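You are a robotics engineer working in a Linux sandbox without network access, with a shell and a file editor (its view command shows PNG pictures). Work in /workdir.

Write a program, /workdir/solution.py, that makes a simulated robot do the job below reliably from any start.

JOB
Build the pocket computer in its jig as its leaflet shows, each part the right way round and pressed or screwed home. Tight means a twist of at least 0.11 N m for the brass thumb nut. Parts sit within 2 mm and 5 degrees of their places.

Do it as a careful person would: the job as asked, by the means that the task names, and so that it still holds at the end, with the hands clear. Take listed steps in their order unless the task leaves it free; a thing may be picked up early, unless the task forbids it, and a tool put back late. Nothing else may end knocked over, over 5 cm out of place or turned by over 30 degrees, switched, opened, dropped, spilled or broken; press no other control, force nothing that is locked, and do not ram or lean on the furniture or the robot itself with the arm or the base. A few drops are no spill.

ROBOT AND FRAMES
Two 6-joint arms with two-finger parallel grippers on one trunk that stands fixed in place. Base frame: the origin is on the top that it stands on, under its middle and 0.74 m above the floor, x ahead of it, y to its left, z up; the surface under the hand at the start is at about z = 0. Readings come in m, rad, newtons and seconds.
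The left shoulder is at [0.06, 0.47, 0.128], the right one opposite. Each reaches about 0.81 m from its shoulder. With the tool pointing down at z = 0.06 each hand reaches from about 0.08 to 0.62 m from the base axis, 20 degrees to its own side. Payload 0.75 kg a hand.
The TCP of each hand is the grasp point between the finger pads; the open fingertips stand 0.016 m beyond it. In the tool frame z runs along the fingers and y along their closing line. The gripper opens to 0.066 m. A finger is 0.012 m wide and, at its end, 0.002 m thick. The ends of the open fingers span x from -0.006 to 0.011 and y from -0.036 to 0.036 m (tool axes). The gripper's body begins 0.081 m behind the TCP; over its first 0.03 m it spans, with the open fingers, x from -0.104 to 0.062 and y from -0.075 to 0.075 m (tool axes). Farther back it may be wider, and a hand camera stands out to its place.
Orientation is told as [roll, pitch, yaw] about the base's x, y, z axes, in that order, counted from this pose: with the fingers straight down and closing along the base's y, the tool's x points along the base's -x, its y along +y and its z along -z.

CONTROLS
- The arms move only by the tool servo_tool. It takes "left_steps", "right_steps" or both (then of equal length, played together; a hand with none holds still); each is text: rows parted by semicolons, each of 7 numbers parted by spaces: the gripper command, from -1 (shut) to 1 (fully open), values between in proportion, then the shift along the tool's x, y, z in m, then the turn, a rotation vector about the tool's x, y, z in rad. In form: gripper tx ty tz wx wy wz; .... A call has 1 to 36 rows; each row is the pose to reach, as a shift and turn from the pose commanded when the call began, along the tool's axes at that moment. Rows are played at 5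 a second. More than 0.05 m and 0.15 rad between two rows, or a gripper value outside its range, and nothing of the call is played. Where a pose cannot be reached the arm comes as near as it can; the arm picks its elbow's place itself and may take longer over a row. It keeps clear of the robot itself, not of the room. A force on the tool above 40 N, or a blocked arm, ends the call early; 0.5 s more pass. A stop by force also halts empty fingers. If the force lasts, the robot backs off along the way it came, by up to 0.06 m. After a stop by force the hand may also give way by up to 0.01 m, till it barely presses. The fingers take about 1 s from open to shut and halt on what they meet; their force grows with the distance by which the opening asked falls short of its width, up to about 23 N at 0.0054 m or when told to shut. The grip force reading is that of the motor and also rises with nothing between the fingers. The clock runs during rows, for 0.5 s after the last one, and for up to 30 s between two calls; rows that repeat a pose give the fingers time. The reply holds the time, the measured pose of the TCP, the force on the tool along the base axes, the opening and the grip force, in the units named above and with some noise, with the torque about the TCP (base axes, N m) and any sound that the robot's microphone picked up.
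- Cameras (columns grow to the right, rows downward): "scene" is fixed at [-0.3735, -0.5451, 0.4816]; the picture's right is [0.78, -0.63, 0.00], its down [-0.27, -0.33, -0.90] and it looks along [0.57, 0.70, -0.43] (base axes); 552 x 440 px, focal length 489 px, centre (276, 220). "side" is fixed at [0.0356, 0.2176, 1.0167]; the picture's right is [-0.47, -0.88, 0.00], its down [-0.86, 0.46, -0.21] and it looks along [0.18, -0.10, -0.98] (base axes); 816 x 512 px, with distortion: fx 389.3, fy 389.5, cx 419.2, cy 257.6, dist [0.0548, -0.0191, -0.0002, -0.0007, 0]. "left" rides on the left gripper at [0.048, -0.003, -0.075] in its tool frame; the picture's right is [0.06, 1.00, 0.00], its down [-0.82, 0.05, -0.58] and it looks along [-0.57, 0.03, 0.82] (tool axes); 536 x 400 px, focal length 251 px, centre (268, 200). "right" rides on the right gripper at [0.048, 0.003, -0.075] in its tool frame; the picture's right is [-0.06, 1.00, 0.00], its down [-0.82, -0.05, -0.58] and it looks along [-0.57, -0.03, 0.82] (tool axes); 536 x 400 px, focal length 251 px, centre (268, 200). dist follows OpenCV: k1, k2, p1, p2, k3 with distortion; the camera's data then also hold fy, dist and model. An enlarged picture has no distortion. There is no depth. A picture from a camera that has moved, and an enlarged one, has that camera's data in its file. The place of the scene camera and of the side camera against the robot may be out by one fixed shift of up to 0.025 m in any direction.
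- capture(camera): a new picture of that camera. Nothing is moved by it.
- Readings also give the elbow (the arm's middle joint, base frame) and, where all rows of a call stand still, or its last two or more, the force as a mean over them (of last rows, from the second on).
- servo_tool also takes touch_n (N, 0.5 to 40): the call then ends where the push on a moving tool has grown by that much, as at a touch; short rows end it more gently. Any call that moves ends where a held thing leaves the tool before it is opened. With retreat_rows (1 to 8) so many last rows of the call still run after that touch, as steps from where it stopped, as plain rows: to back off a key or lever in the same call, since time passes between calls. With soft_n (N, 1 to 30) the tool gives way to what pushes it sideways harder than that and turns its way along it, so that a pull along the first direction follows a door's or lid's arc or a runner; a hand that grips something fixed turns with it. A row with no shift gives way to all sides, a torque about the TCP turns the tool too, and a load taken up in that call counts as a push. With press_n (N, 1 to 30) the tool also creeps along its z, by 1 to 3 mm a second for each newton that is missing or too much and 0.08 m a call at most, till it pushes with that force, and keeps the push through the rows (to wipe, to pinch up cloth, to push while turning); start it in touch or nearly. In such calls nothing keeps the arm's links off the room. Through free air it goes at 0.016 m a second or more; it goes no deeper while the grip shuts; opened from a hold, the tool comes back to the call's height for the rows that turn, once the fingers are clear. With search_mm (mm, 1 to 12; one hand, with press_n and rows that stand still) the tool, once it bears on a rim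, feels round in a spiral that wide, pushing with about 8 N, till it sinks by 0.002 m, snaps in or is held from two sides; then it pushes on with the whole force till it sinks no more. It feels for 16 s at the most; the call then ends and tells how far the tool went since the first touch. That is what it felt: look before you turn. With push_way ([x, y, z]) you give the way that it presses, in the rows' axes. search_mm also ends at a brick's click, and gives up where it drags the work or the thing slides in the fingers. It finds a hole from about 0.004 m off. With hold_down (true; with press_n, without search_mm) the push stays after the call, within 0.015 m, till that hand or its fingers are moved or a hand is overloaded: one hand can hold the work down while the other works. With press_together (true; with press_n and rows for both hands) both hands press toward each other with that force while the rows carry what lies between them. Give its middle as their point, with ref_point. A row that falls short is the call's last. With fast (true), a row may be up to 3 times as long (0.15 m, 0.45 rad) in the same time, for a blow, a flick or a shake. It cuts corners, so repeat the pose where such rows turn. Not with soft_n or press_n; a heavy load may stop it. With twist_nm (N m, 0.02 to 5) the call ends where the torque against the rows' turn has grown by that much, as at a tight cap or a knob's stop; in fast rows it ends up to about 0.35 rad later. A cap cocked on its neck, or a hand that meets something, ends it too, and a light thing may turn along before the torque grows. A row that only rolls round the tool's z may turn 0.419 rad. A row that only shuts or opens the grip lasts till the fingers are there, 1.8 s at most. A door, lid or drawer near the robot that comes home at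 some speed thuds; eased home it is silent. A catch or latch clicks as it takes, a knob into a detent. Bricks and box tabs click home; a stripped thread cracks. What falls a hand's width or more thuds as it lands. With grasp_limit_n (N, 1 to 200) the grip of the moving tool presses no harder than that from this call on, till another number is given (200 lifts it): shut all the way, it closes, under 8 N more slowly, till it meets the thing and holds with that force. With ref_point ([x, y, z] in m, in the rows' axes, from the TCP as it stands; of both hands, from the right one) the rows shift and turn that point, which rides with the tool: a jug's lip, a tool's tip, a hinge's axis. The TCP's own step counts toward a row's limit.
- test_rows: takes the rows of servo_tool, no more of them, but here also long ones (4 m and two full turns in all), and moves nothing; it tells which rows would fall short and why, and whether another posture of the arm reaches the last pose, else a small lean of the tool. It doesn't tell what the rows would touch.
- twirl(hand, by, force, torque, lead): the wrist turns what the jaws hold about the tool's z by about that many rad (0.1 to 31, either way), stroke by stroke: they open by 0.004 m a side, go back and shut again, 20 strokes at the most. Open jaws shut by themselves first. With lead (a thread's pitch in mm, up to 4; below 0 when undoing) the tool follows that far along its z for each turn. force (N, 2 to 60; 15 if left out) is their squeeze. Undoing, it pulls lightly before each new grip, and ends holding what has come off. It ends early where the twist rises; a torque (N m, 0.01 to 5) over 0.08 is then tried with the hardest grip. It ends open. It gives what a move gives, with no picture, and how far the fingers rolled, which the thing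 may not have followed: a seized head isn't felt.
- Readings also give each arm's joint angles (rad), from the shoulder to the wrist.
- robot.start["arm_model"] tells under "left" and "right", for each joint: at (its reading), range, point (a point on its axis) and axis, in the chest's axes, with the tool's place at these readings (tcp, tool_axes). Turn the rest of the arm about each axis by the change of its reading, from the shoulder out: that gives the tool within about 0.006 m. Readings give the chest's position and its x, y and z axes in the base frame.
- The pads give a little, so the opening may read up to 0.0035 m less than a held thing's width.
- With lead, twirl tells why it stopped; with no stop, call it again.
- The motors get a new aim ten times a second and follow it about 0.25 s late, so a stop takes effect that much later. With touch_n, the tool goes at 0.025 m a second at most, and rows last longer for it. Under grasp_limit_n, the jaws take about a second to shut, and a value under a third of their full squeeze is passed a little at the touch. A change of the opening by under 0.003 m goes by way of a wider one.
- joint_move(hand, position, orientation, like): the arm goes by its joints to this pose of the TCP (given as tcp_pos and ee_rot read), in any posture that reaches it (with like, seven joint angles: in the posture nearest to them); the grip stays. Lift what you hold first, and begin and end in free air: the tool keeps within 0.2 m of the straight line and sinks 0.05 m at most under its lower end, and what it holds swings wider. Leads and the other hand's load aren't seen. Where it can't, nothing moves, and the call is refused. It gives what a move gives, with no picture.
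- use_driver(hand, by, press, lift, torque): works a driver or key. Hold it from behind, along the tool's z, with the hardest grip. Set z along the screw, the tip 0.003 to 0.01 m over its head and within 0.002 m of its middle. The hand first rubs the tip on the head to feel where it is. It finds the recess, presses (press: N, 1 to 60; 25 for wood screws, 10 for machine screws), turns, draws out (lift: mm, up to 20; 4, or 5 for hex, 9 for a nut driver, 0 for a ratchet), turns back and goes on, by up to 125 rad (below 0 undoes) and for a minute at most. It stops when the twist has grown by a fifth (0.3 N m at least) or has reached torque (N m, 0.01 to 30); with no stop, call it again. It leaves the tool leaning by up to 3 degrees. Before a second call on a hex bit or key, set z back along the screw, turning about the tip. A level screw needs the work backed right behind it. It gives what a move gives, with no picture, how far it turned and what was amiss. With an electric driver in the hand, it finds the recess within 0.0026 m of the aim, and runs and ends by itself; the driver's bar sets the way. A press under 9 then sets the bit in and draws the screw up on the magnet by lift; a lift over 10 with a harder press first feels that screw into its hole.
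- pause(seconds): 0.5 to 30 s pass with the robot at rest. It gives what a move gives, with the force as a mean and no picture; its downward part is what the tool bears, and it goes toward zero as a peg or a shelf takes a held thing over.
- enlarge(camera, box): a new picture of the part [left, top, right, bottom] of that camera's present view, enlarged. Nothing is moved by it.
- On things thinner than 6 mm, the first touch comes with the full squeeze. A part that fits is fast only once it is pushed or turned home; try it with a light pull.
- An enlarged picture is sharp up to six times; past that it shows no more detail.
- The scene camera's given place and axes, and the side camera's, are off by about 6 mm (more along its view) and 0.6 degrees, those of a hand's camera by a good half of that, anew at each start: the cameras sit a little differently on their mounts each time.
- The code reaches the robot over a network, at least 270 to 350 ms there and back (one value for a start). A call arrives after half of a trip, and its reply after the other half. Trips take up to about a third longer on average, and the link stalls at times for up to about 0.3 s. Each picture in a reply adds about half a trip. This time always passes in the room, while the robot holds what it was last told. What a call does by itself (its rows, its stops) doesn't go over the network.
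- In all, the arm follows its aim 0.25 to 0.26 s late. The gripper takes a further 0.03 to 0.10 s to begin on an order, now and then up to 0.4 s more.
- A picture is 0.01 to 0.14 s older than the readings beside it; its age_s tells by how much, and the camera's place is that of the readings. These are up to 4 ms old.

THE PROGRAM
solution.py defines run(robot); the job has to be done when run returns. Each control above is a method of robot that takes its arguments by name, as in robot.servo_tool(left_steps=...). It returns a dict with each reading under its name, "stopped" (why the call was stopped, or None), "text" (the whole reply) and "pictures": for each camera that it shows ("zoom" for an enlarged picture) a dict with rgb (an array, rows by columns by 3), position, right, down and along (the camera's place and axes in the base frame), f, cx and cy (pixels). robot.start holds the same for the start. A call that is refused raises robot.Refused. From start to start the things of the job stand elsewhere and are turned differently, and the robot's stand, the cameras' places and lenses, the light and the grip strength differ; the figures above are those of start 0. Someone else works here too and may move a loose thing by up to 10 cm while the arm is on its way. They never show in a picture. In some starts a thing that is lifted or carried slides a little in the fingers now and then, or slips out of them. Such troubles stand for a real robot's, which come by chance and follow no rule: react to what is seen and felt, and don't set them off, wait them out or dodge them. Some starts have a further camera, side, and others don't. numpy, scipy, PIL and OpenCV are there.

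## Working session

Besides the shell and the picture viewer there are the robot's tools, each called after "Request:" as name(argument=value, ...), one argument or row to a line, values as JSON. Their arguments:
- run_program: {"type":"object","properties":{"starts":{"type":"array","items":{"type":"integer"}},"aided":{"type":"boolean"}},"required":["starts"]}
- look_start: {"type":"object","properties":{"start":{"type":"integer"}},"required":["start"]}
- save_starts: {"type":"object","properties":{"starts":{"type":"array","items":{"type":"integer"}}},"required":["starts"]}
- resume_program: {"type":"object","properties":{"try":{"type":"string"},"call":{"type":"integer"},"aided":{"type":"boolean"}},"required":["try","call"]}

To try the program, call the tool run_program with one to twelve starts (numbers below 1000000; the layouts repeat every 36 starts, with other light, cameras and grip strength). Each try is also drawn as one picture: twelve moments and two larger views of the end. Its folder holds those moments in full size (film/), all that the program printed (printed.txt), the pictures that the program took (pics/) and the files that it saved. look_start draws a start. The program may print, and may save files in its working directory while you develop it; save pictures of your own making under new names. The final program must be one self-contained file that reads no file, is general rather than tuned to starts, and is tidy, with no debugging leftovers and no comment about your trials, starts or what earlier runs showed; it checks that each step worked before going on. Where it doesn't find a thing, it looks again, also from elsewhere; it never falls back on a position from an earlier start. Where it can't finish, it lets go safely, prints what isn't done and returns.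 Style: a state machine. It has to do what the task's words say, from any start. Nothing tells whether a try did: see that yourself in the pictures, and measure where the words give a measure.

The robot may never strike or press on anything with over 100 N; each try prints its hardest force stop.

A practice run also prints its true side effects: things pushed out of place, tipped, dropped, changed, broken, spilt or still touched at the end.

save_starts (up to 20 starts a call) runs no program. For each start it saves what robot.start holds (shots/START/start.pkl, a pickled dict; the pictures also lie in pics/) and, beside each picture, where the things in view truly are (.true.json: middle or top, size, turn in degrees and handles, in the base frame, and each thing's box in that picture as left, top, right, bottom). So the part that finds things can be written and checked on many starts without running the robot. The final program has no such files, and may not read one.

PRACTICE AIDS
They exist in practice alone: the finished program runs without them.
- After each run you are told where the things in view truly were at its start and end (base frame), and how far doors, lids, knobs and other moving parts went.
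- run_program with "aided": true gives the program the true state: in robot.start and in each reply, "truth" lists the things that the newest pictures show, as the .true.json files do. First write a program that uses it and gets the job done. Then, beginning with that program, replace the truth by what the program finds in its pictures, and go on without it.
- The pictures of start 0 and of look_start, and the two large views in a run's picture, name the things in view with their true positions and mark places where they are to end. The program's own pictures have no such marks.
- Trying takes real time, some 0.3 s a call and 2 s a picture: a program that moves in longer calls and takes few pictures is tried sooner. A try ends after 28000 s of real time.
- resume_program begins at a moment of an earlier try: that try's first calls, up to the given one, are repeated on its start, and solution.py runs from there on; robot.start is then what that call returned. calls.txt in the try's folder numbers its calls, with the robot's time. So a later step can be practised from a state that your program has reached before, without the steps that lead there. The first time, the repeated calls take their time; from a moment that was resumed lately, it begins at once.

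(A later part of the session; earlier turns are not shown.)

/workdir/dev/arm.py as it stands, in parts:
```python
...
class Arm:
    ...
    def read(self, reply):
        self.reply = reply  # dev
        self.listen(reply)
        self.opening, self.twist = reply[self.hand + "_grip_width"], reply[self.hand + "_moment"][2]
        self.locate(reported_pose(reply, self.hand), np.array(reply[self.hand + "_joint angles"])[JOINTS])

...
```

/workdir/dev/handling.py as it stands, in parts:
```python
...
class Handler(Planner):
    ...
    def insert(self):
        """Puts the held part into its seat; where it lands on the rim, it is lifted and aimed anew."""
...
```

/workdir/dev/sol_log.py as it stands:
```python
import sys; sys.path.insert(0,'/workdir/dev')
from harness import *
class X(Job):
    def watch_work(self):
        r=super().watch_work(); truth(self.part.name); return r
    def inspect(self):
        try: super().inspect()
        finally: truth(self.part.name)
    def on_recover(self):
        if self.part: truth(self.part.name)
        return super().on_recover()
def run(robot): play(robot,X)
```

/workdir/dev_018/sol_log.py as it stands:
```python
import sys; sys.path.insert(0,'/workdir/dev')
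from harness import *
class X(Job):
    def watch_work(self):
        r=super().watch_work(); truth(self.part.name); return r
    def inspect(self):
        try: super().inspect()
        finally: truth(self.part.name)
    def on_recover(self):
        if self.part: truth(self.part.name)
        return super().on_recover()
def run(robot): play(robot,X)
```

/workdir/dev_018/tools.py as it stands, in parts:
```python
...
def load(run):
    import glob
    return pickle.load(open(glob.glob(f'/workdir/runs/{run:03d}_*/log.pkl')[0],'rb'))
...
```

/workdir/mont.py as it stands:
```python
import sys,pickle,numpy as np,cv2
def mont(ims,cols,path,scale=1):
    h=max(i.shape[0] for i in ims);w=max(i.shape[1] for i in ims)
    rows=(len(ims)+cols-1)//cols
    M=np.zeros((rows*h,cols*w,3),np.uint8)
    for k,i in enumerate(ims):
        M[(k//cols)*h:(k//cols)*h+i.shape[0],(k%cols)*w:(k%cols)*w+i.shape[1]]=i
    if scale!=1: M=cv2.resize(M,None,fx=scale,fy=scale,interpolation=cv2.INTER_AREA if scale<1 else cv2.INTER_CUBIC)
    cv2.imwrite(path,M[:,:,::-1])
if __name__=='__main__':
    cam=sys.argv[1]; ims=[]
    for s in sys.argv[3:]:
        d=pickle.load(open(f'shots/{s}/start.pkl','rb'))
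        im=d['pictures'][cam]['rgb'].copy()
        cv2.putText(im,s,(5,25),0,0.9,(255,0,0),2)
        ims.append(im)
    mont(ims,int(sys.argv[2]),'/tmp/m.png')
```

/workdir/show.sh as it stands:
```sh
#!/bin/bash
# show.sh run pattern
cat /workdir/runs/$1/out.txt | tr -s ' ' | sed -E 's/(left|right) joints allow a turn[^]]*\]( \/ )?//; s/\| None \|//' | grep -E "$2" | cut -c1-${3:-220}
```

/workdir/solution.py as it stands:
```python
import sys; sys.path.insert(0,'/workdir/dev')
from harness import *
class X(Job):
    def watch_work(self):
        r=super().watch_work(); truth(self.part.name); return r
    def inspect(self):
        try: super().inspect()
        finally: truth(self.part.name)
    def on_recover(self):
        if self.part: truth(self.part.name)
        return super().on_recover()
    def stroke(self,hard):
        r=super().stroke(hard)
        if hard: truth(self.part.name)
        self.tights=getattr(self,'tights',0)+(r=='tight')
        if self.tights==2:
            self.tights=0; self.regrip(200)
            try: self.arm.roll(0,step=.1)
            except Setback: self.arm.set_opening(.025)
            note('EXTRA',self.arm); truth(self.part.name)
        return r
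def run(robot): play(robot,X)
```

```bash
cd /workdir; ./show.sh 019_start8 'follow|felt|take miss|gripped|held|jig|base|misfit' 170 | awk -F'[# ]' '$2>=415 && $2<=446' | cut -c1-170; for r in runs/01[89]*; do ./show.sh $(basename $r) 'misfit|STATE' 100 | grep -B1 'SCREW' | grep misfit | tr '\n' ';'; echo; done
```

```text
#421 jig [0.00 s0.86 n688 l0.00 v0.00 f0.0] [ 0.15 0.41 -0.95 -0.18 0.23 -0.12] o177
#423 jig [0.00 s0.88 n740 l0.00 v0.00 f0.0] [-0.6 -0.4 -0.46 0.32 -0.12 0.02] o179
#423 base back shell [0.00 s0.87 n794 l0.00 v0.00 f0.0] [-0.02 -0.01 -0. 0. 0. -0.01] o180
#425 follow brass thumb nut [0.85 s0.76 n37 l0.95 v1.00 f1.0] [-0.69 -0.65 -0.03 -0.01 -0.02 -0. ] o181
#427 follow brass thumb nut [0.82 s0.70 n53 l0.95 v1.00 f1.0] [-0.51 0.04 -0.05 -0.2 0.26 -0. ] o182
#431 felt -0.35 -0.39 
#432 follow brass thumb nut [0.76 s0.60 n58 l0.95 v1.00 f1.0] [ 0.02 0.15 -0.01 -0. 0.01 0. ] o183
#432 take miss [ 1.32 -0.88 -0.22 -0.16 0.32 -0.14] 
#434 gripped brass thumb nut [0.84 s0.78 n50 l0.92 v0.99 f1.0] [-0.2 -0.81 -0.08 0.03 0.02 -0. ] o184
#436 held brass thumb nut [0.82 s0.73 n44 l0.92 v0.98 f1.0] [0.80 s0.71 n48 l0.91 v0.99 f1.0] [ 0.07 0.03 -0.29 -0.01 0.12 0. ] o185
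#438 held brass thumb nut [0.80 s0.68 n40 l0.94 v0.98 f1.0] [0.81 s0.71 n48 l0.92 v0.99 f1.0] [ 0.16 0.03 1.89 -0.01 0.1 0. ] o186
#438 jig [0.00 s0.87 n631 l0.00 v0.00 f0.0] [-0.21 -0. 0.02 0. 0.02 0.02] o187
#438 misfit [-2.22 -0.19 31.69 0. 0.15 -0.18] 
#440 held brass thumb nut [0.86 s0.80 n40 l0.93 v0.98 f1.0] [0.84 s0.78 n45 l0.91 v0.99 f1.0] [ 0.19 0.02 1.73 -0. 0.16 -0. ] o188
#440 jig [0.00 s0.89 n585 l0.00 v0.00 f0.0] [-0.39 -0.32 -0.02 -0.04 0.01 0. ] o189
#440 misfit [-0.07 -0.59 14.79 0.03 -0.07 -0.11] 
#442 held brass thumb nut [0.88 s0.82 n39 l0.93 v0.98 f1.0] [0.82 s0.73 n45 l0.92 v0.99 f1.0] [ 0.2 0. 1.74 -0.01 0.16 -0. ] o190
#442 jig [0.00 s0.91 n588 l0.00 v0.00 f0.0] [-0.22 -0.35 0.06 -0.04 -0. 0.01] o191
#442 misfit [-0.3 0.69 14.38 0.38 -0.07 -0.1 ] 
#444 held brass thumb nut [0.84 s0.76 n42 l0.93 v0.98 f1.0] [0.83 s0.76 n45 l0.91 v0.99 f1.0] [ 0.19 0.03 1.77 -0.01 0.15 0. ] o192
#444 jig [0.00 s0.90 n569 l0.00 v0.00 f0.0] [-0.13 -0.42 0.05 -0.05 -0.01 0.03] o193
#444 misfit [-0.1 0.22 11.94 0.23 -0.32 -0.07] 
#405 misfit [-0.4 -0.25 5.48 -0.04 0.2 0.05] ;#530 misfit [-0.74 0.11 6.13 0.11 0.25 0.01] ;
#378 misfit [-0.02 0.14 5.57 -0.07 -0.2 0.02] ;#493 misfit [ 0.07 -0.08 5.04 0.14 -0.08 -0.32] ;
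#334 misfit [ 0.27 0.06 5.08 -0.35 -0.73 -0.27] ;#477 misfit [-0.45 -0.03 5.88 0.01 -0.08 0.04] ;
#595 misfit [-0.83 0.39 5.38 -0.15 -0.03 -0.02] ;#729 misfit [-0.59 0.27 5.72 -0.18 0.42 -0.28] ;
#402 misfit [-0.17 0.32 5.9 0.8 0.03 -0.18] ;#522 misfit [ 0.57 0.15 4.49 0.15 -0.48 -0.03] ;

#409 misfit [ 0.07 0.04 5.7 -0.12 -0.46 0.09] ;#530 misfit [-0.26 0.34 5.26 0.47 0.15 -0.01] ;
#326 misfit [-0.39 0.28 6.05 -0.03 -0.47 0.21] ;#464 misfit [ 0.69 0.43 5.56 -0.09 -0.25 -0.06] ;
#445 misfit [ 0.73 -0.22 4.57 0.12 -0.56 -0.08] ;#579 misfit [-0.2 -0.06 6.24 0.03 0.02 -0.05] ;
#419 misfit [-0.57 -0.21 5.32 -0.28 0.32 0.17] ;#543 misfit [ 0.18 0.3 4.6 0.17 0.08 -0.27] ;
#401 misfit [ 1.62 -0.01 2.76 0.08 -0.35 -0.04] ;#520 misfit [ 0.34 0.24 4.9 -0.14 -0.54 0.13] ;
#391 misfit [-0.53 -0.11 6.32 0.38 0.18 0.21] ;#525 misfit [ 0.01 0.07 5.13 -0.12 -0.42 0.2 ] ;
#316 misfit [-0.31 -0.18 5.2 0.25 -0.26 -0.09] ;#499 misfit [-1.26 0.16 6.67 -0.11 -0.41 0.11] ;
#340 misfit [ 0.03 -0.48 5.15 -0.42 -0.43 0.16] ;#479 misfit [-0.21 -0.03 5.36 -0.37 -0.22 -0.19] ;
```

```bash
cd /workdir; ./show.sh 018_start16 'misfit|truth|PECK|push' 150 | awk -F'[# ]' '$2>=283 && $2<=345' | sed -E "s/\('le frame', //g" | cut -c1-110 | grep -B3 -A0 -E 'PECK' | head -40;  ./show.sh 018_start30 'misfit|truth|PECK|push' 150 | awk -F'[# ]' '$2>=318 && $2<=470' | sed -E "s/\('le frame', //g" | cut -c1-110 | grep -B2 -E 'PECK' | grep -v '^--' | head -40
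```

```text
#292 push 7 [ 0.13 0.33 -14.78 0.1 -0.04 -0.04] F[-0. 1. 9.] Mz 0.0 w15.3 
#293 misfit [-1.4 -0.08 15.05 -0.01 0.11 -0.01] 
#293 truth [[0.246, 0.002, 0.035], [0.024, 0.047], -90.0, 0)] 
#293 PECK failed [0. 0.] 
--
#303 push 7 [ -0.02 -0.15 -14.77 -0.15 -0.21 -0.08] F[-3. 6. 8.] Mz 0.01 w15.3 
#304 misfit [-0.98 -0.3 15.04 0.24 0.12 0.03] 
#304 truth [[0.245, 0.002, 0.035], [0.024, 0.047], -90.0, 0)] 
#304 PECK failed [0. 0.] 
--
#312 push 7 [ 0.54 -0.56 -14.55 -0.39 0.27 -0.03] F[ 1. -3. 12.] Mz 0.18 w15.3 
#313 misfit [-1.84 0.2 15.01 0.43 0.16 -0.05] 
#313 truth [[0.246, 0.003, 0.035], [0.024, 0.047], -90.0, 0)] 
#313 PECK failed [0. 1.] 
--
#325 push 7 [ -0.44 0.55 -14.6 0.09 0.15 -0.08] F[-2. 4. 8.] Mz 0.15 w15.3 
#326 misfit [-1.05 -1.09 15.06 -0. 0.19 0.11] 
#326 truth [[0.245, 0.002, 0.035], [0.024, 0.047], -90.0, 0)] 
#326 PECK failed [ 0. -1.] 
#329 misfit [ 0.96 -0.44 15.16 -0.58 -0.07 -0.02] 
#329 truth [[0.195, 0.096, 0.035], [0.024, 0.047], -90.0, 0)] 
#329 PECK failed [0. 0.] 
#341 misfit [-0.61 -0.53 15.2 -0.75 -0.04 -0.03] 
#341 truth [[0.195, 0.098, 0.035], [0.023, 0.048], -90.0, 0)] 
#341 PECK failed [0. 0.] 
#354 misfit [-0.54 1.06 15.13 -0.08 -0.02 -0.03] 
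#354 truth [[0.196, 0.098, 0.035], [0.024, 0.047], -90.0, 0)] 
#354 PECK failed [0. 1.] 
#369 misfit [-0.35 -0.91 15.2 -0.17 -0.03 0.1 ] 
#369 truth [[0.194, 0.097, 0.035], [0.024, 0.047], -90.0, 0)] 
#369 PECK failed [ 0. -1.] 
#386 misfit [ 0.97 -0.5 15.19 -0.39 -0.06 0.16] 
#386 truth [[0.195, 0.096, 0.035], [0.024, 0.047], -90.0, 0)] 
#386 PECK failed [1. 0.] 
#404 misfit [-2.15 0.1 0.13 -0.24 -0.11 -0.01] 
#404 truth [[0.195, 0.099, 0.021], [0.009, 0.032], -90.0, 0)] 
#404 PECK failed [-1. 0.] 
#418 misfit [-0.88 -0.45 15.19 -0.64 -0.03 0.27] 
#418 truth [[0.195, 0.098, 0.035], [0.024, 0.047], -90.0, 0)] 
#418 PECK failed [0. 0.] 
#428 misfit [ 1.06 0.41 15.15 -0.77 -0.03 0.15] 
#428 truth [[0.196, 0.096, 0.035], [0.023, 0.048], -90.0, 1)] 
#428 PECK failed [1. 1.5] 
#442 misfit [-0.62 -2.09 15.18 -0.58 -0.02 0.26] 
#442 truth [[0.193, 0.097, 0.036], [0.024, 0.047], -90.0, 0)] 
#442 PECK failed [-1. -1.5] 
#453 misfit [-1.1 1.09 15.13 0.11 0.03 0.14] 
#453 truth [[0.196, 0.098, 0.035], [0.024, 0.047], -90.0, 0)] 
#453 PECK failed [-1. 1.5] 
#464 misfit [ 1.27 -1.75 15.23 -0.29 -0.01 0.25] 
#464 truth [[0.193, 0.095, 0.035], [0.024, 0.047], -90.0, 0)] 
#464 PECK failed [ 1. -1.5] 
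```

```bash
cd /workdir; ./show.sh 018_start30 'base|INSPECT|gripped|held|jig|plan' 170 | awk -F'[# ]' '($2>=290 && $2<=345) || ($2>=400 && $2<=406) || ($2>=485 && $2<=575)' | cut -c1-150 | head -60; python - <<'E'
import pickle
L=pickle.load(open('/workdir/runs/018_start30/log.pkl','rb'))
for n in (0,300,329,404,464,560):
    while not L[n][2].get('truth'): n+=1
    T=L[n][2]['truth']; T=T.get('things',T) if isinstance(T,dict) else T
    print(n,[(t['name'][-6:],t['centre'],t['yaw']) for t in T if any(k in t['name'] for k in('jig','shell','board','frame'))])
E
```

```text
#294 held lithium cell [0.84 s0.77 n108 l0.92 v0.99 f1.0] [0.77 s0.65 n110 l0.92 v1.00 f1.0] [ 0.16 -0.05 0.61 -0. 0.23 0.14] o138
#294 jig [0.00 s0.87 n308 l0.00 v0.00 f0.0] [ 0.48 0.04 -0.04 0.08 -0.02 0.04] o139
#299 STATE State.INSPECT lithium cell 
#300 jig [0.00 s0.96 n541 l0.00 v0.00 f0.0] [-0.65 -0.03 -0.17 0.03 0.04 -0.12] o140
#300 INSPECT lithium cell [0.95 s0.96 n69 l0.94 v1.00 f1.0] [-0.08 -0.14 0.41 -0. -0.73 0.08] 0 o141
#300 plan left 0 0.00 False [ 70.15 294.61 -0.85] [197.47 100.59 8.9 ] 
#303 jig [0.00 s0.92 n717 l0.00 v0.00 f0.0] [-0.6 0.34 -0.25 0.15 -0.26 0.16] o142
#303 base back shell [0.00 s0.92 n585 l0.00 v0.00 f0.0] [ 0.02 -0.01 0. -0. -0. 0.02] o143
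#311 gripped middle frame [0.96 s0.94 n516 l0.99 v0.29 f1.0] [ 0.14 0.97 0.02 0.01 -0.05 0.03] o147
#314 held middle frame [0.24 s0.25 n480 l0.66 v0.34 f-1.0] [0.22 s0.21 n492 l0.64 v0.30 f-1.0] [ 0.04 0.1 -0.91 0.79 -3.21 -1.1 ] o148
#314 jig [0.00 s0.90 n448 l0.00 v0.00 f0.0] [ 0.11 0.06 -0.19 -0.01 -0.01 0.05] o149
#316 held middle frame [0.85 s0.79 n495 l0.91 v0.32 f1.0] [0.88 s0.78 n482 l0.98 v0.32 f1.0] [ -0. -0.12 -0.79 -0.05 -10.17 0.06] o150
#316 jig [0.00 s0.91 n291 l0.00 v0.00 f0.0] [-1.02 0.1 -0.09 -0.05 0.15 0.03] o151
#318 held middle frame [0.96 s0.92 n473 l0.99 v0.35 f1.0] [0.89 s0.81 n474 l0.99 v0.32 f1.0] [ -0.01 -0.09 -0.8 -0.15 -10.16 0.01] o152
#318 jig [0.00 s0.87 n302 l0.00 v0.00 f0.0] [-0.31 0.57 0.23 0.08 0.02 -0.12] o153
#320 held middle frame [0.94 s0.90 n494 l0.99 v0.35 f1.0] [0.88 s0.78 n501 l0.99 v0.32 f1.0] [ 0. -0.09 -0.8 -0.17 -10.15 -0.01] o154
#320 jig [0.00 s0.91 n278 l0.00 v0.00 f0.0] [-0.29 0.69 0.19 0.09 -0. -0.1 ] o155
#322 held middle frame [0.96 s0.92 n473 l0.99 v0.35 f1.0] [0.88 s0.78 n495 l0.99 v0.32 f1.0] [ -0.01 -0.09 -0.8 -0.19 -10.16 -0.03] o156
#322 jig [0.00 s0.90 n281 l0.00 v0.00 f0.0] [-0.14 0.6 0.28 0.08 -0.03 -0.1 ] o157
#324 held middle frame [0.87 s0.82 n482 l0.93 v0.32 f1.0] [0.89 s0.80 n469 l0.99 v0.32 f1.0] [ -0.01 -0.1 -0.8 -0.18 -10.16 -0.04] o158
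#324 jig [0.00 s0.90 n282 l0.00 v0.00 f0.0] [-0.24 0.64 0.03 0.08 0.01 -0.12] o159
#329 held middle frame [0.95 s0.91 n498 l0.99 v0.35 f1.0] [0.88 s0.79 n501 l0.99 v0.33 f1.0] [ 0.08 -0.12 -0.77 -0.27 -9.77 -0.19] o160
#329 jig [0.00 s0.94 n267 l0.00 v0.00 f0.0] [-0.23 0.76 0.07 0.1 0.01 -0.11] o161
#332 held middle frame [0.94 s0.89 n494 l0.99 v0.35 f1.0] [0.88 s0.78 n498 l0.99 v0.33 f1.0] [ 0.08 -0.12 -0.76 -0.3 -9.74 -0.23] o162
#332 jig [0.00 s0.91 n292 l0.00 v0.00 f0.0] [-0.29 0.6 0.11 0.08 0.01 -0.14] o163
#334 held middle frame [0.86 s0.80 n493 l0.93 v0.30 f1.0] [0.87 s0.77 n492 l0.99 v0.33 f1.0] [ 0.09 -0.13 -0.76 -0.31 -9.75 -0.23] o164
#334 jig [0.00 s0.90 n290 l0.00 v0.00 f0.0] [-0.24 0.63 0.2 0.08 -0. -0.12] o165
#336 held middle frame [0.95 s0.90 n500 l1.00 v0.35 f1.0] [0.88 s0.78 n502 l0.99 v0.33 f1.0] [ 0.08 -0.13 -0.76 -0.32 -9.76 -0.24] o166
#336 jig [0.00 s0.93 n306 l0.00 v0.00 f0.0] [-0.37 0.56 0.1 0.06 0.01 -0.11] o167
#341 held middle frame [0.95 s0.92 n487 l0.99 v0.35 f1.0] [0.88 s0.79 n494 l0.99 v0.32 f1.0] [ 0.02 -0.17 -0.77 -0.43 -10. -0.27] o168
#341 jig [0.00 s0.91 n283 l0.00 v0.00 f0.0] [-0.37 0.49 0.2 0.04 0.02 -0.09] o169
#344 held middle frame [0.95 s0.91 n483 l0.99 v0.35 f1.0] [0.88 s0.78 n491 l0.99 v0.32 f1.0] [ 0. -0.18 -0.78 -0.43 -9.98 -0.29] o170
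#344 jig [0.00 s0.88 n286 l0.00 v0.00 f0.0] [-0.33 0.68 0.09 0.11 0.01 -0.1 ] o171
#404 held middle frame [0.90 s0.81 n438 l0.99 v0.33 f1.0] [0.81 s0.71 n456 l0.92 v0.31 f1.0] [ -0.01 -0.26 -0.81 -0.66 -10.21 -0.53] o204
#404 jig [0.00 s0.88 n181 l0.00 v0.00 f0.0] [-0.39 0.62 0.18 0.06 0.06 0.04] o205
#491 plan left 0 0.00 False [248.02 377.57 -0.4 ] [197.51 100.55 8.9 ] 
#493 jig [0.00 s0.93 n728 l0.00 v0.00 f0.0] [-0.65 0.86 -0.12 -0.15 -0.27 0.08] o250
#493 base back shell [0.00 s0.91 n588 l0.00 v0.00 f0.0] [ 0.03 0.06 0. 0. -0. 0.05] o251
#501 gripped middle frame [0.94 s0.89 n507 l0.99 v0.32 f1.0] [ 0.24 -1.08 0.01 -0.01 -0.05 0.07] o255
#504 held middle frame [0.98 s0.96 n502 l0.99 v0.32 f1.0] [0.97 s0.96 n504 l0.99 v0.32 f1.0] [-0.05 0.03 -0.01 0.03 -0.01 0.04] o256
#504 jig [0.00 s0.98 n444 l0.00 v0.00 f0.0] [-0.03 -0.14 -0.11 -0.07 0. -0.03] o257
#506 held middle frame [0.97 s0.95 n481 l0.99 v0.32 f1.0] [0.97 s0.95 n481 l0.99 v0.32 f1.0] [-0.04 0.01 -0.03 0.03 -0.02 0.04] o258
#506 jig [0.00 s0.94 n329 l0.00 v0.00 f0.0] [-0.16 0.29 -0.17 0.08 0.01 0.01] o259
#508 held middle frame [0.97 s0.95 n484 l0.99 v0.32 f1.0] [0.97 s0.95 n484 l0.99 v0.32 f1.0] [-0.03 0.01 -0.03 0.03 -0.02 0.05] o260
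#508 jig [0.00 s0.93 n327 l0.00 v0.00 f0.0] [-0.13 0.33 -0.19 0.07 0.01 0.02] o261
#522 held middle frame [0.89 s0.81 n469 l0.99 v0.31 f1.0] [0.90 s0.81 n467 l0.99 v0.31 f1.0] [ 0.01 0. 0.01 0.04 -0.49 0.09] o262
#522 jig [0.00 s0.89 n216 l0.00 v0.00 f0.0] [-1.22 0.27 -0.01 0. 0.16 0.08] o263
#526 STATE State.INSPECT middle frame 
#527 jig [0.00 s0.91 n339 l0.00 v0.00 f0.0] [ 0.41 0.04 0.14 -0.06 -0.23 -0.09] o264
#527 INSPECT middle frame [0.93 s0.89 n419 l0.97 v0.51 f1.0] [-0.13 0.6 -0.34 0.33 -0.02 -0.04] 0 o265
#530 plan right 0 2.65 True [229.95 -84.57 2.3 ] [156. -40. 0.] 
#542 gripped brass thumb nut [0.77 s0.63 n46 l0.95 v0.98 f1.0] [ 0.02 -0.61 -0.05 0.03 0.04 -0. ] o269
#545 held brass thumb nut [0.78 s0.64 n42 l0.94 v0.98 f1.0] [0.78 s0.64 n42 l0.94 v0.98 f1.0] [ 0.04 -0.02 -0.22 0.02 0.08 0. ] o270
#555 plan left 0 0.00 False [155.9 -40.04 -0.25] [197.28 162.52 31.9 ] 
#558 jig [0.00 s0.78 n548 l0.00 v0.00 f0.0] [-1.28 1.11 0.28 0.02 -0.34 0.11] o271
#558 base back shell [0.00 s0.79 n647 l0.00 v0.00 f0.0] [-0.03 0.02 0. -0. -0. -0.04] o272
#571 gripped brass thumb nut [0.79 s0.66 n50 l0.95 v0.98 f1.0] [ 0.05 0.9 -0.07 -0.02 0.03 0. ] o276
#574 held brass thumb nut [0.67 s0.47 n43 l0.95 v0.98 f1.0] [0.67 s0.47 n49 l0.95 v0.98 f1.0] [ 0.03 -0.01 0.05 0.01 -0. 0. ] o277
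#574 jig [0.00 s0.68 n366 l0.00 v0.00 f0.0] [-0.27 0.1 -0.17 -0.01 0.01 0.04] o278
0 [(' board', [0.028, -0.242, 0.005], 118.0), (' frame', [0.068, 0.294, 0.012], -103.0), ('d unit', [0.365, -0.106, 0.006], -83.0), (' shell', [0.195, 0.1, 0.023], -90.0)]
300 [(' board', [0.225, 0.1, 0.018], -90.0), (' frame', [0.068, 0.294, 0.012], -103.0), ('d unit', [0.365, -0.106, 0.006], -83.0), (' shell', [0.195, 0.1, 0.023], -90.0), (' board', [0.2, 0.705, 0.008], -97.0)]
329 [(' board', [0.226, 0.1, 0.018], -90.0), (' frame', [0.195, 0.096, 0.035], -90.0), ('d unit', [0.365, -0.106, 0.006], -83.0), (' shell', [0.195, 0.1, 0.023], -90.0)]
404 [(' board', [0.226, 0.1, 0.018], -90.0), (' frame', [0.195, 0.099, 0.021], -90.0), ('d unit', [0.365, -0.106, 0.006], -83.0), (' shell', [0.195, 0.1, 0.023], -90.0)]
464 [(' board', [0.226, 0.1, 0.018], -90.0), (' frame', [0.193, 0.095, 0.035], -90.0), ('d unit', [0.365, -0.106, 0.006], -83.0), (' shell', [0.195, 0.1, 0.023], -90.0)]
560 [(' board', [0.226, 0.101, 0.018], -90.0), (' frame', [0.196, 0.101, 0.021], -90.0), ('d unit', [0.365, -0.106, 0.006], -83.0), (' shell', [0.195, 0.1, 0.023], -90.0)]
```

```bash
cd /workdir; python - <<'E'
import pickle,glob
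for f in sorted(glob.glob('runs/*/log.pkl')):
    try: L=pickle.load(open(f,'rb'))
    except Exception as e: print(f,e); continue
    z=[(n,c) for n,c in enumerate(L) if c[0]=='enlarge']
    if z:
        n,c=z[0]; print(f,len(z),n,c[1],{k:v for k,v in c[2]['pictures']['zoom'].items() if k in('f','cx','cy','age_s','size')},c[2]['text'][:200]); print([(n,c[1].get('tag')) for n,c in z][:40])
E
ls runs/006_start7/pics | head -8; cat dev/tools.py | head -40; cat ovm.py
```

```text
runs/006_start7/log.pkl 46 3 {'camera': 'left', 'box': [110, 0, 410, 224], 'tag': 'jig_0_0'} {'f': 447.7, 'cx': 282.3, 'cy': 357.1, 'age_s': 0.029} 1.79 times; it has an f, cx and cy of its own
[(3, 'jig_0_0'), (4, 'jig_0_0'), (5, 'jig_0_0'), (6, 'jig_0_0'), (7, 'jig_0_0'), (10, 'jig_0_45'), (11, 'jig_0_45'), (12, 'jig_0_45'), (13, 'jig_0_45'), (14, 'jig_0_45'), (17, 'jig_-90_50'), (18, 'jig_-90_50'), (19, 'jig_-90_50'), (20, 'jig_-90_50'), (21, 'jig_-90_50'), (24, 'jig_-140_45'), (25, 'jig_-140_45'), (26, 'jig_-140_45'), (27, 'jig_-140_45'), (28, 'jig_-140_45'), (31, 'frame_-27_0'), (34, 'frame_-27_45'), (37, 'frame_-117_50'), (40, 'screen_-4_0'), (43, 'screen_-4_60'), (44, 'screen_-4_60'), (45, 'screen_-4_60'), (48, 'screen_-94_60'), (52, 'key_-16_0'), (55, 'key_-16_55'), (58, 'key_74_55'), (61, 'nut_29_0'), (64, 'nut_29_55'), (67, 'speaker_20_0'), (70, 'speaker_20_55'), (73, 'cell_35_0'), (76, 'cell_35_55'), (79, 'cell_125_55'), (82, 'board_116_0'), (85, 'board_116_55')]
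runs/007_start13/log.pkl 8 51 {'camera': 'left', 'box': [157, 84, 387, 255], 'tag': 'fing1'} {'f': 584.3, 'cx': 258.7, 'cy': 271.1, 'age_s': 0.044} 2.33 times; it has an f, cx and cy of its own
[(51, 'fing1'), (55, 'fing0.2'), (59, 'fing-0.5'), (63, 'fing-1'), (112, 'fing1'), (116, 'fing0.2'), (120, 'fing-0.5'), (124, 'fing-1')]
runs/007_start26/log.pkl 8 51 {'camera': 'left', 'box': [157, 84, 387, 255], 'tag': 'fing1'} {'f': 584.3, 'cx': 258.7, 'cy': 271.1, 'age_s': 0.028} 2.33 times; it has an f, cx and cy of its own
[(51, 'fing1'), (55, 'fing0.2'), (59, 'fing-0.5'), (63, 'fing-1'), (112, 'fing1'), (116, 'fing0.2'), (120, 'fing-0.5'), (124, 'fing-1')]
runs/007_start7/log.pkl 8 51 {'camera': 'left', 'box': [157, 84, 387, 255], 'tag': 'fing1'} {'f': 584.3, 'cx': 258.7, 'cy': 271.1, 'age_s': 0.049} 2.33 times; it has an f, cx and cy of its own
[(51, 'fing1'), (55, 'fing0.2'), (59, 'fing-0.5'), (63, 'fing-1'), (112, 'fing1'), (116, 'fing0.2'), (120, 'fing-0.5'), (124, 'fing-1')]
runs/013_start13/log.pkl 1 418 {'camera': 'scene', 'box': [256, 201, 366, 281], 'tag': None} {'f': 3033.2, 'cx': 100.4, 'cy': 114.6, 'age_s': 0.088} 5.02 times; it has an f, cx and cy of its own
[(418, None)]
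000_left.json
000_left.png
000_right.json
000_right.png
000_scene.json
000_scene.png
000_side.json
000_side.png
import sys,pickle,time
sys.path.insert(0,'/workdir')
from vision import *
from mont import mont
def camT(p): 
    U,_,V=np.linalg.svd(np.c_[p['right'],p['down'],p['along']]); return pose(U@V,p['position'])
def load(run):
    import glob
    return pickle.load(open(glob.glob(f'/workdir/runs/{run:03d}_*/log.pkl')[0],'rb'))
def groups(L):
    G=[]
    for i,(n,k,r) in enumerate(L):
        if n=='capture':
            p=r['pictures'][k['camera']]; w=table_colour(p['rgb'])
            G.append(dict(i=i,tag=k['tag'],hand=k['camera'],T=camT(p),views=[View(p,w)],white=w,pics=[p]))
        if n=='enlarge' and G:
            G[-1]['views'].append(View(r['pictures']['zoom'],G[-1]['white'])); G[-1]['pics'].append(r['pictures']['zoom'])
    return G
def draw(view,bodies,scale=1,others=(),colour=None):
    im=np.clip(view.rgb,0,255).astype(np.uint8)
    if scale!=1: im=cv2.resize(im,None,fx=scale,fy=scale,interpolation=cv2.INTER_CUBIC)
    for k,(s,T) in enumerate(bodies):
        o=Outline(view,s,T,[b for j,b in enumerate(bodies) if j!=k]+list(others),spacing=4/scale**.5,most=3000)
        if len(o.points)<1: continue
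        off,tr=o.offsets(T,3)
        for p,a,t in zip((view.project(apply(T,o.points))+.5)*scale-.5,off,tr):
            c=(0,255,0) if t>.2 and abs(a)<.9 else (255,255,0) if t>.2 else (255,0,255)
            x,y=int(round(p[0])),int(round(p[1]))
            if 0<=x<im.shape[1] and 0<=y<im.shape[0]: im[y,x]=c
            if scale>1.4: cv2.circle(im,(x,y),1,c,-1)
    return im
def ortho(view,T,z,x0,x1,y0,y1,res,grid=10,plane='xy'):
    xs=np.arange(x0,x1,1/res); ys=np.arange(y1,y0,-1/res)
    X,Y=np.meshgrid(xs,ys); Z=np.full_like(X,z)
    P={'xy':(X,Y,Z),'xz':(X,Z,Y),'yz':(Z,X,Y)}[plane]
    px=view.project(apply(T,np.stack(P,-1)*MM)).astype(np.float32)
    im=np.clip(cv2.remap(view.rgb,px[...,0],px[...,1],cv2.INTER_CUBIC),0,255).astype(np.uint8)
    im=np.ascontiguousarray(im); ov=im.copy()
    for x in np.arange(math.ceil(x0/grid)*grid,x1,grid):
        u=int(round((x-x0)*res)); ov[:,u:u+1]=(0,255,255); cv2.putText(im,f'{x:g}',(u+1,10),0,.35,(255,255,0)); cv2.putText(ov,f'{x:g}',(u+1,10),0,.35,(255,255,0))
import sys,cv2,glob
from mont import mont
d=sys.argv[1]; cols=int(sys.argv[2]); sc=float(sys.argv[3]); ims=[]
for a in sys.argv[4:]:
    n,*c=a.split(':'); im=cv2.imread(f'/workdir/runs/{d}/ov/{int(n):03d}.jpg')[:,:,::-1].copy()
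    if c: im=im[100:560,250:820].copy()
    cv2.putText(im,n,(5,25),0,.9,(255,0,0),2); ims.append(im)
mont(ims,cols,'/tmp/m.png',sc)
```

```bash
cd /workdir
cp dev/sol_log.py solution.py; ls runs/006_start7/pics | sed -n '60,72p'; python - <<'E'
import cv2,glob,sys
sys.path.insert(0,'/workdir')
from mont import mont
fs=[glob.glob(f'/workdir/runs/006_start7/pics/{n:03d}_zoom*.png') for n in (61,64,67,70)]
print(fs)
E
```

```text
035_zoom.png
038_left.json
038_left.png
039_zoom.json
039_zoom.png
042_left.json
042_left.png
043_zoom.json
043_zoom.png
045_left.json
045_left.png
046_zoom.json
046_zoom.png
[['/workdir/runs/006_start7/pics/061_zoom.png'], ['/workdir/runs/006_start7/pics/064_zoom.png'], [], []]
```

```bash
cd /workdir; python - <<'E'
import pickle,cv2,numpy as np
from mont import mont
L=pickle.load(open('runs/006_start7/log.pkl','rb'))
ims=[]
for n in (61,64,67,70):
    p=L[n][2]['pictures']['zoom']; print(L[n][1],p['f'],p['rgb'].shape); ims.append(np.ascontiguousarray(p['rgb']))
mont(ims,2,'/tmp/m.png',0.9)
E
```

```text
{'camera': 'right', 'box': [204, 86, 304, 161], 'tag': 'nut_29_0'} 1337.2 (400, 536, 3)
{'camera': 'right', 'box': [231, 88, 316, 151], 'tag': 'nut_29_55'} 1581.0 (400, 536, 3)
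{'camera': 'right', 'box': [215, 79, 325, 161], 'tag': 'speaker_20_0'} 1221.7 (400, 536, 3)
{'camera': 'right', 'box': [227, 84, 320, 154], 'tag': 'speaker_20_55'} 1432.7 (400, 536, 3)
```

View /tmp/m.png

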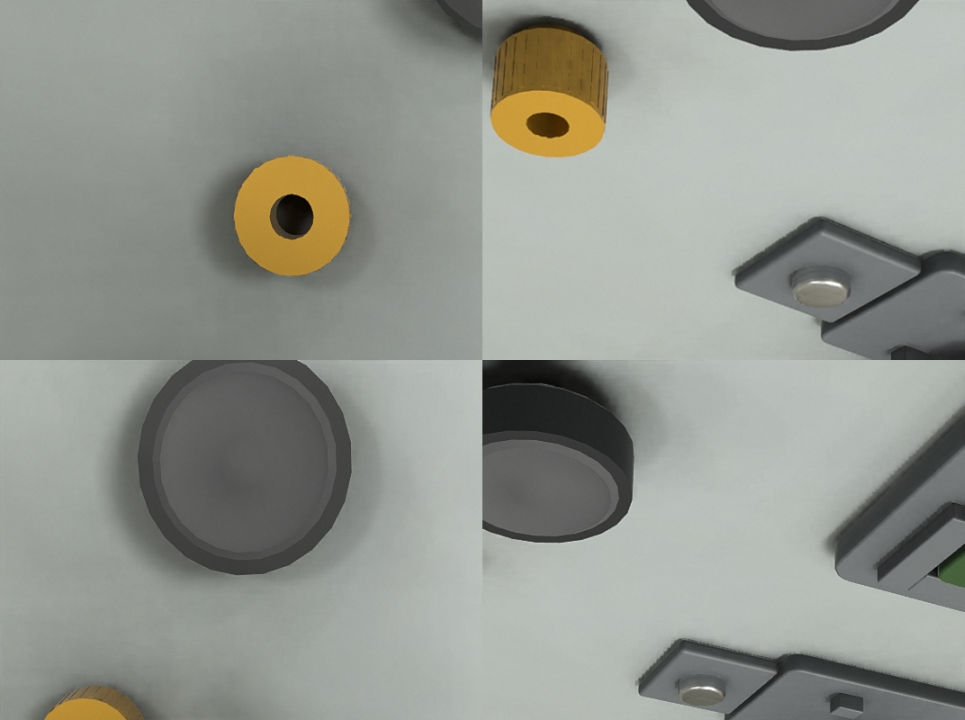

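```bash
cd /workdir; python - <<'E'
import glob,re,pickle
for run in sorted(glob.glob('runs/01[4-9]*')):
    try: L=pickle.load(open(run+'/log.pkl','rb'))
    except: continue
    base=None; lines=open(run+'/out.txt').read().split('\n'); part=None
    for i,l in enumerate(lines):
        m=re.match(r'#(\d+) (.*)',l)
        if not m: continue
        if base is None: base=int(m[1])
        if m[2].startswith('STATE'): st=m[2][12:]
        if 'SETBACK' in l and 'left the tool' in l and 'SCREW' not in st:
            n=int(m[1])-base; c=L[n]; h='left' if 'left_steps' in c[1] else 'right'
            tr=[x for x in lines[i:i+4] if 'truth' in x]
            print(run[5:],n,st,'rows',len(c[1][h+'_steps'].split(';')),c[2]['stopped'][:18],'z',c[2][h+'_tcp_pos'][2],c[2].get('heard'),re.sub(r'\s+',' ',tr[0])[-75:] if tr else '')
E
```

```text
016_start13 878 INSERT keyboard unit  rows 7 stopped in row 7 ( z 0.0844 None 
018_start2 68 INSERT main board  rows 7 stopped in row 7 ( z 0.0746 None #68 truth [('in board', [0.102, -0.095, 0.005], [0.0, 0.009], -67.0, 0)] 
018_start4 272 INSERT lithium cell  rows 7 stopped in row 7 ( z 0.082 None  16.0, 145), ('ium cell', [0.213, 0.028, 0.021], [0.011, 0.03], -90.0, 2)] 
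018_start4 329 INSERT middle frame  rows 11 stopped in row 10  z 0.0927 None #329 truth [('le frame', [0.21, 0.09, 0.028], [0.0, 0.057], -81.0, 11)] 
019_start21 68 RELAY main board  rows 26 stopped in row 22  z 0.0961 None #68 truth [('in board', [0.19, -0.141, 0.009], [0.0, 0.017], 61.0, 4)] 
019_start21 369 INSERT middle frame  rows 13 stopped in row 13  z 0.0932 None #369 truth [('le frame', [0.246, 0.002, 0.036], [0.024, 0.047], -90.0, 0)] 
019_start29 649 INSERT screen unit  rows 7 stopped in row 7 ( z 0.0837 None #649 truth [('een unit', [0.463, 0.366, 0.006], [0.0, 0.012], -180.0, 0)] 
019_start5 73 INSERT main board  rows 3 stopped in row 3 ( z 0.039 None #73 truth [('in board', [0.275, 0.0, 0.018], [0.013, 0.022], -90.0, 0)] 
019_start5 196 INSERT lithium cell  rows 7 stopped in row 7 ( z 0.0807 None  -94.0, 76), ('ium cell', [0.445, -0.036, 0.009], [0.0, 0.019], -76.0, 3)] 
019_start5 254 RELAY lithium cell  rows 7 stopped in row 7 ( z 0.0781 None .0, 76), ('ium cell', [0.443, -0.036, 0.009], [-0.003, 0.021], -74.0, 23)] 
019_start7 237 INSERT lithium cell  rows 7 stopped in row 7 ( z 0.0831 None 2], -8.0, 0), ('ium cell', [0.212, 0.028, 0.02], [0.011, 0.03], -90.0, 0)] 
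019_start8 641 INSERT keyboard unit  rows 36 stopped in row 9 ( z 0.1051 None #641 truth [('ard unit', [0.399, -0.273, 0.006], [0.0, 0.013], 118.0, 0)] 
019_start9 67 INSERT main board  rows 7 stopped in row 7 ( z 0.0776 None #67 truth [('in board', [0.063, -0.166, 0.005], [0.0, 0.009], 61.0, 0)] 
```

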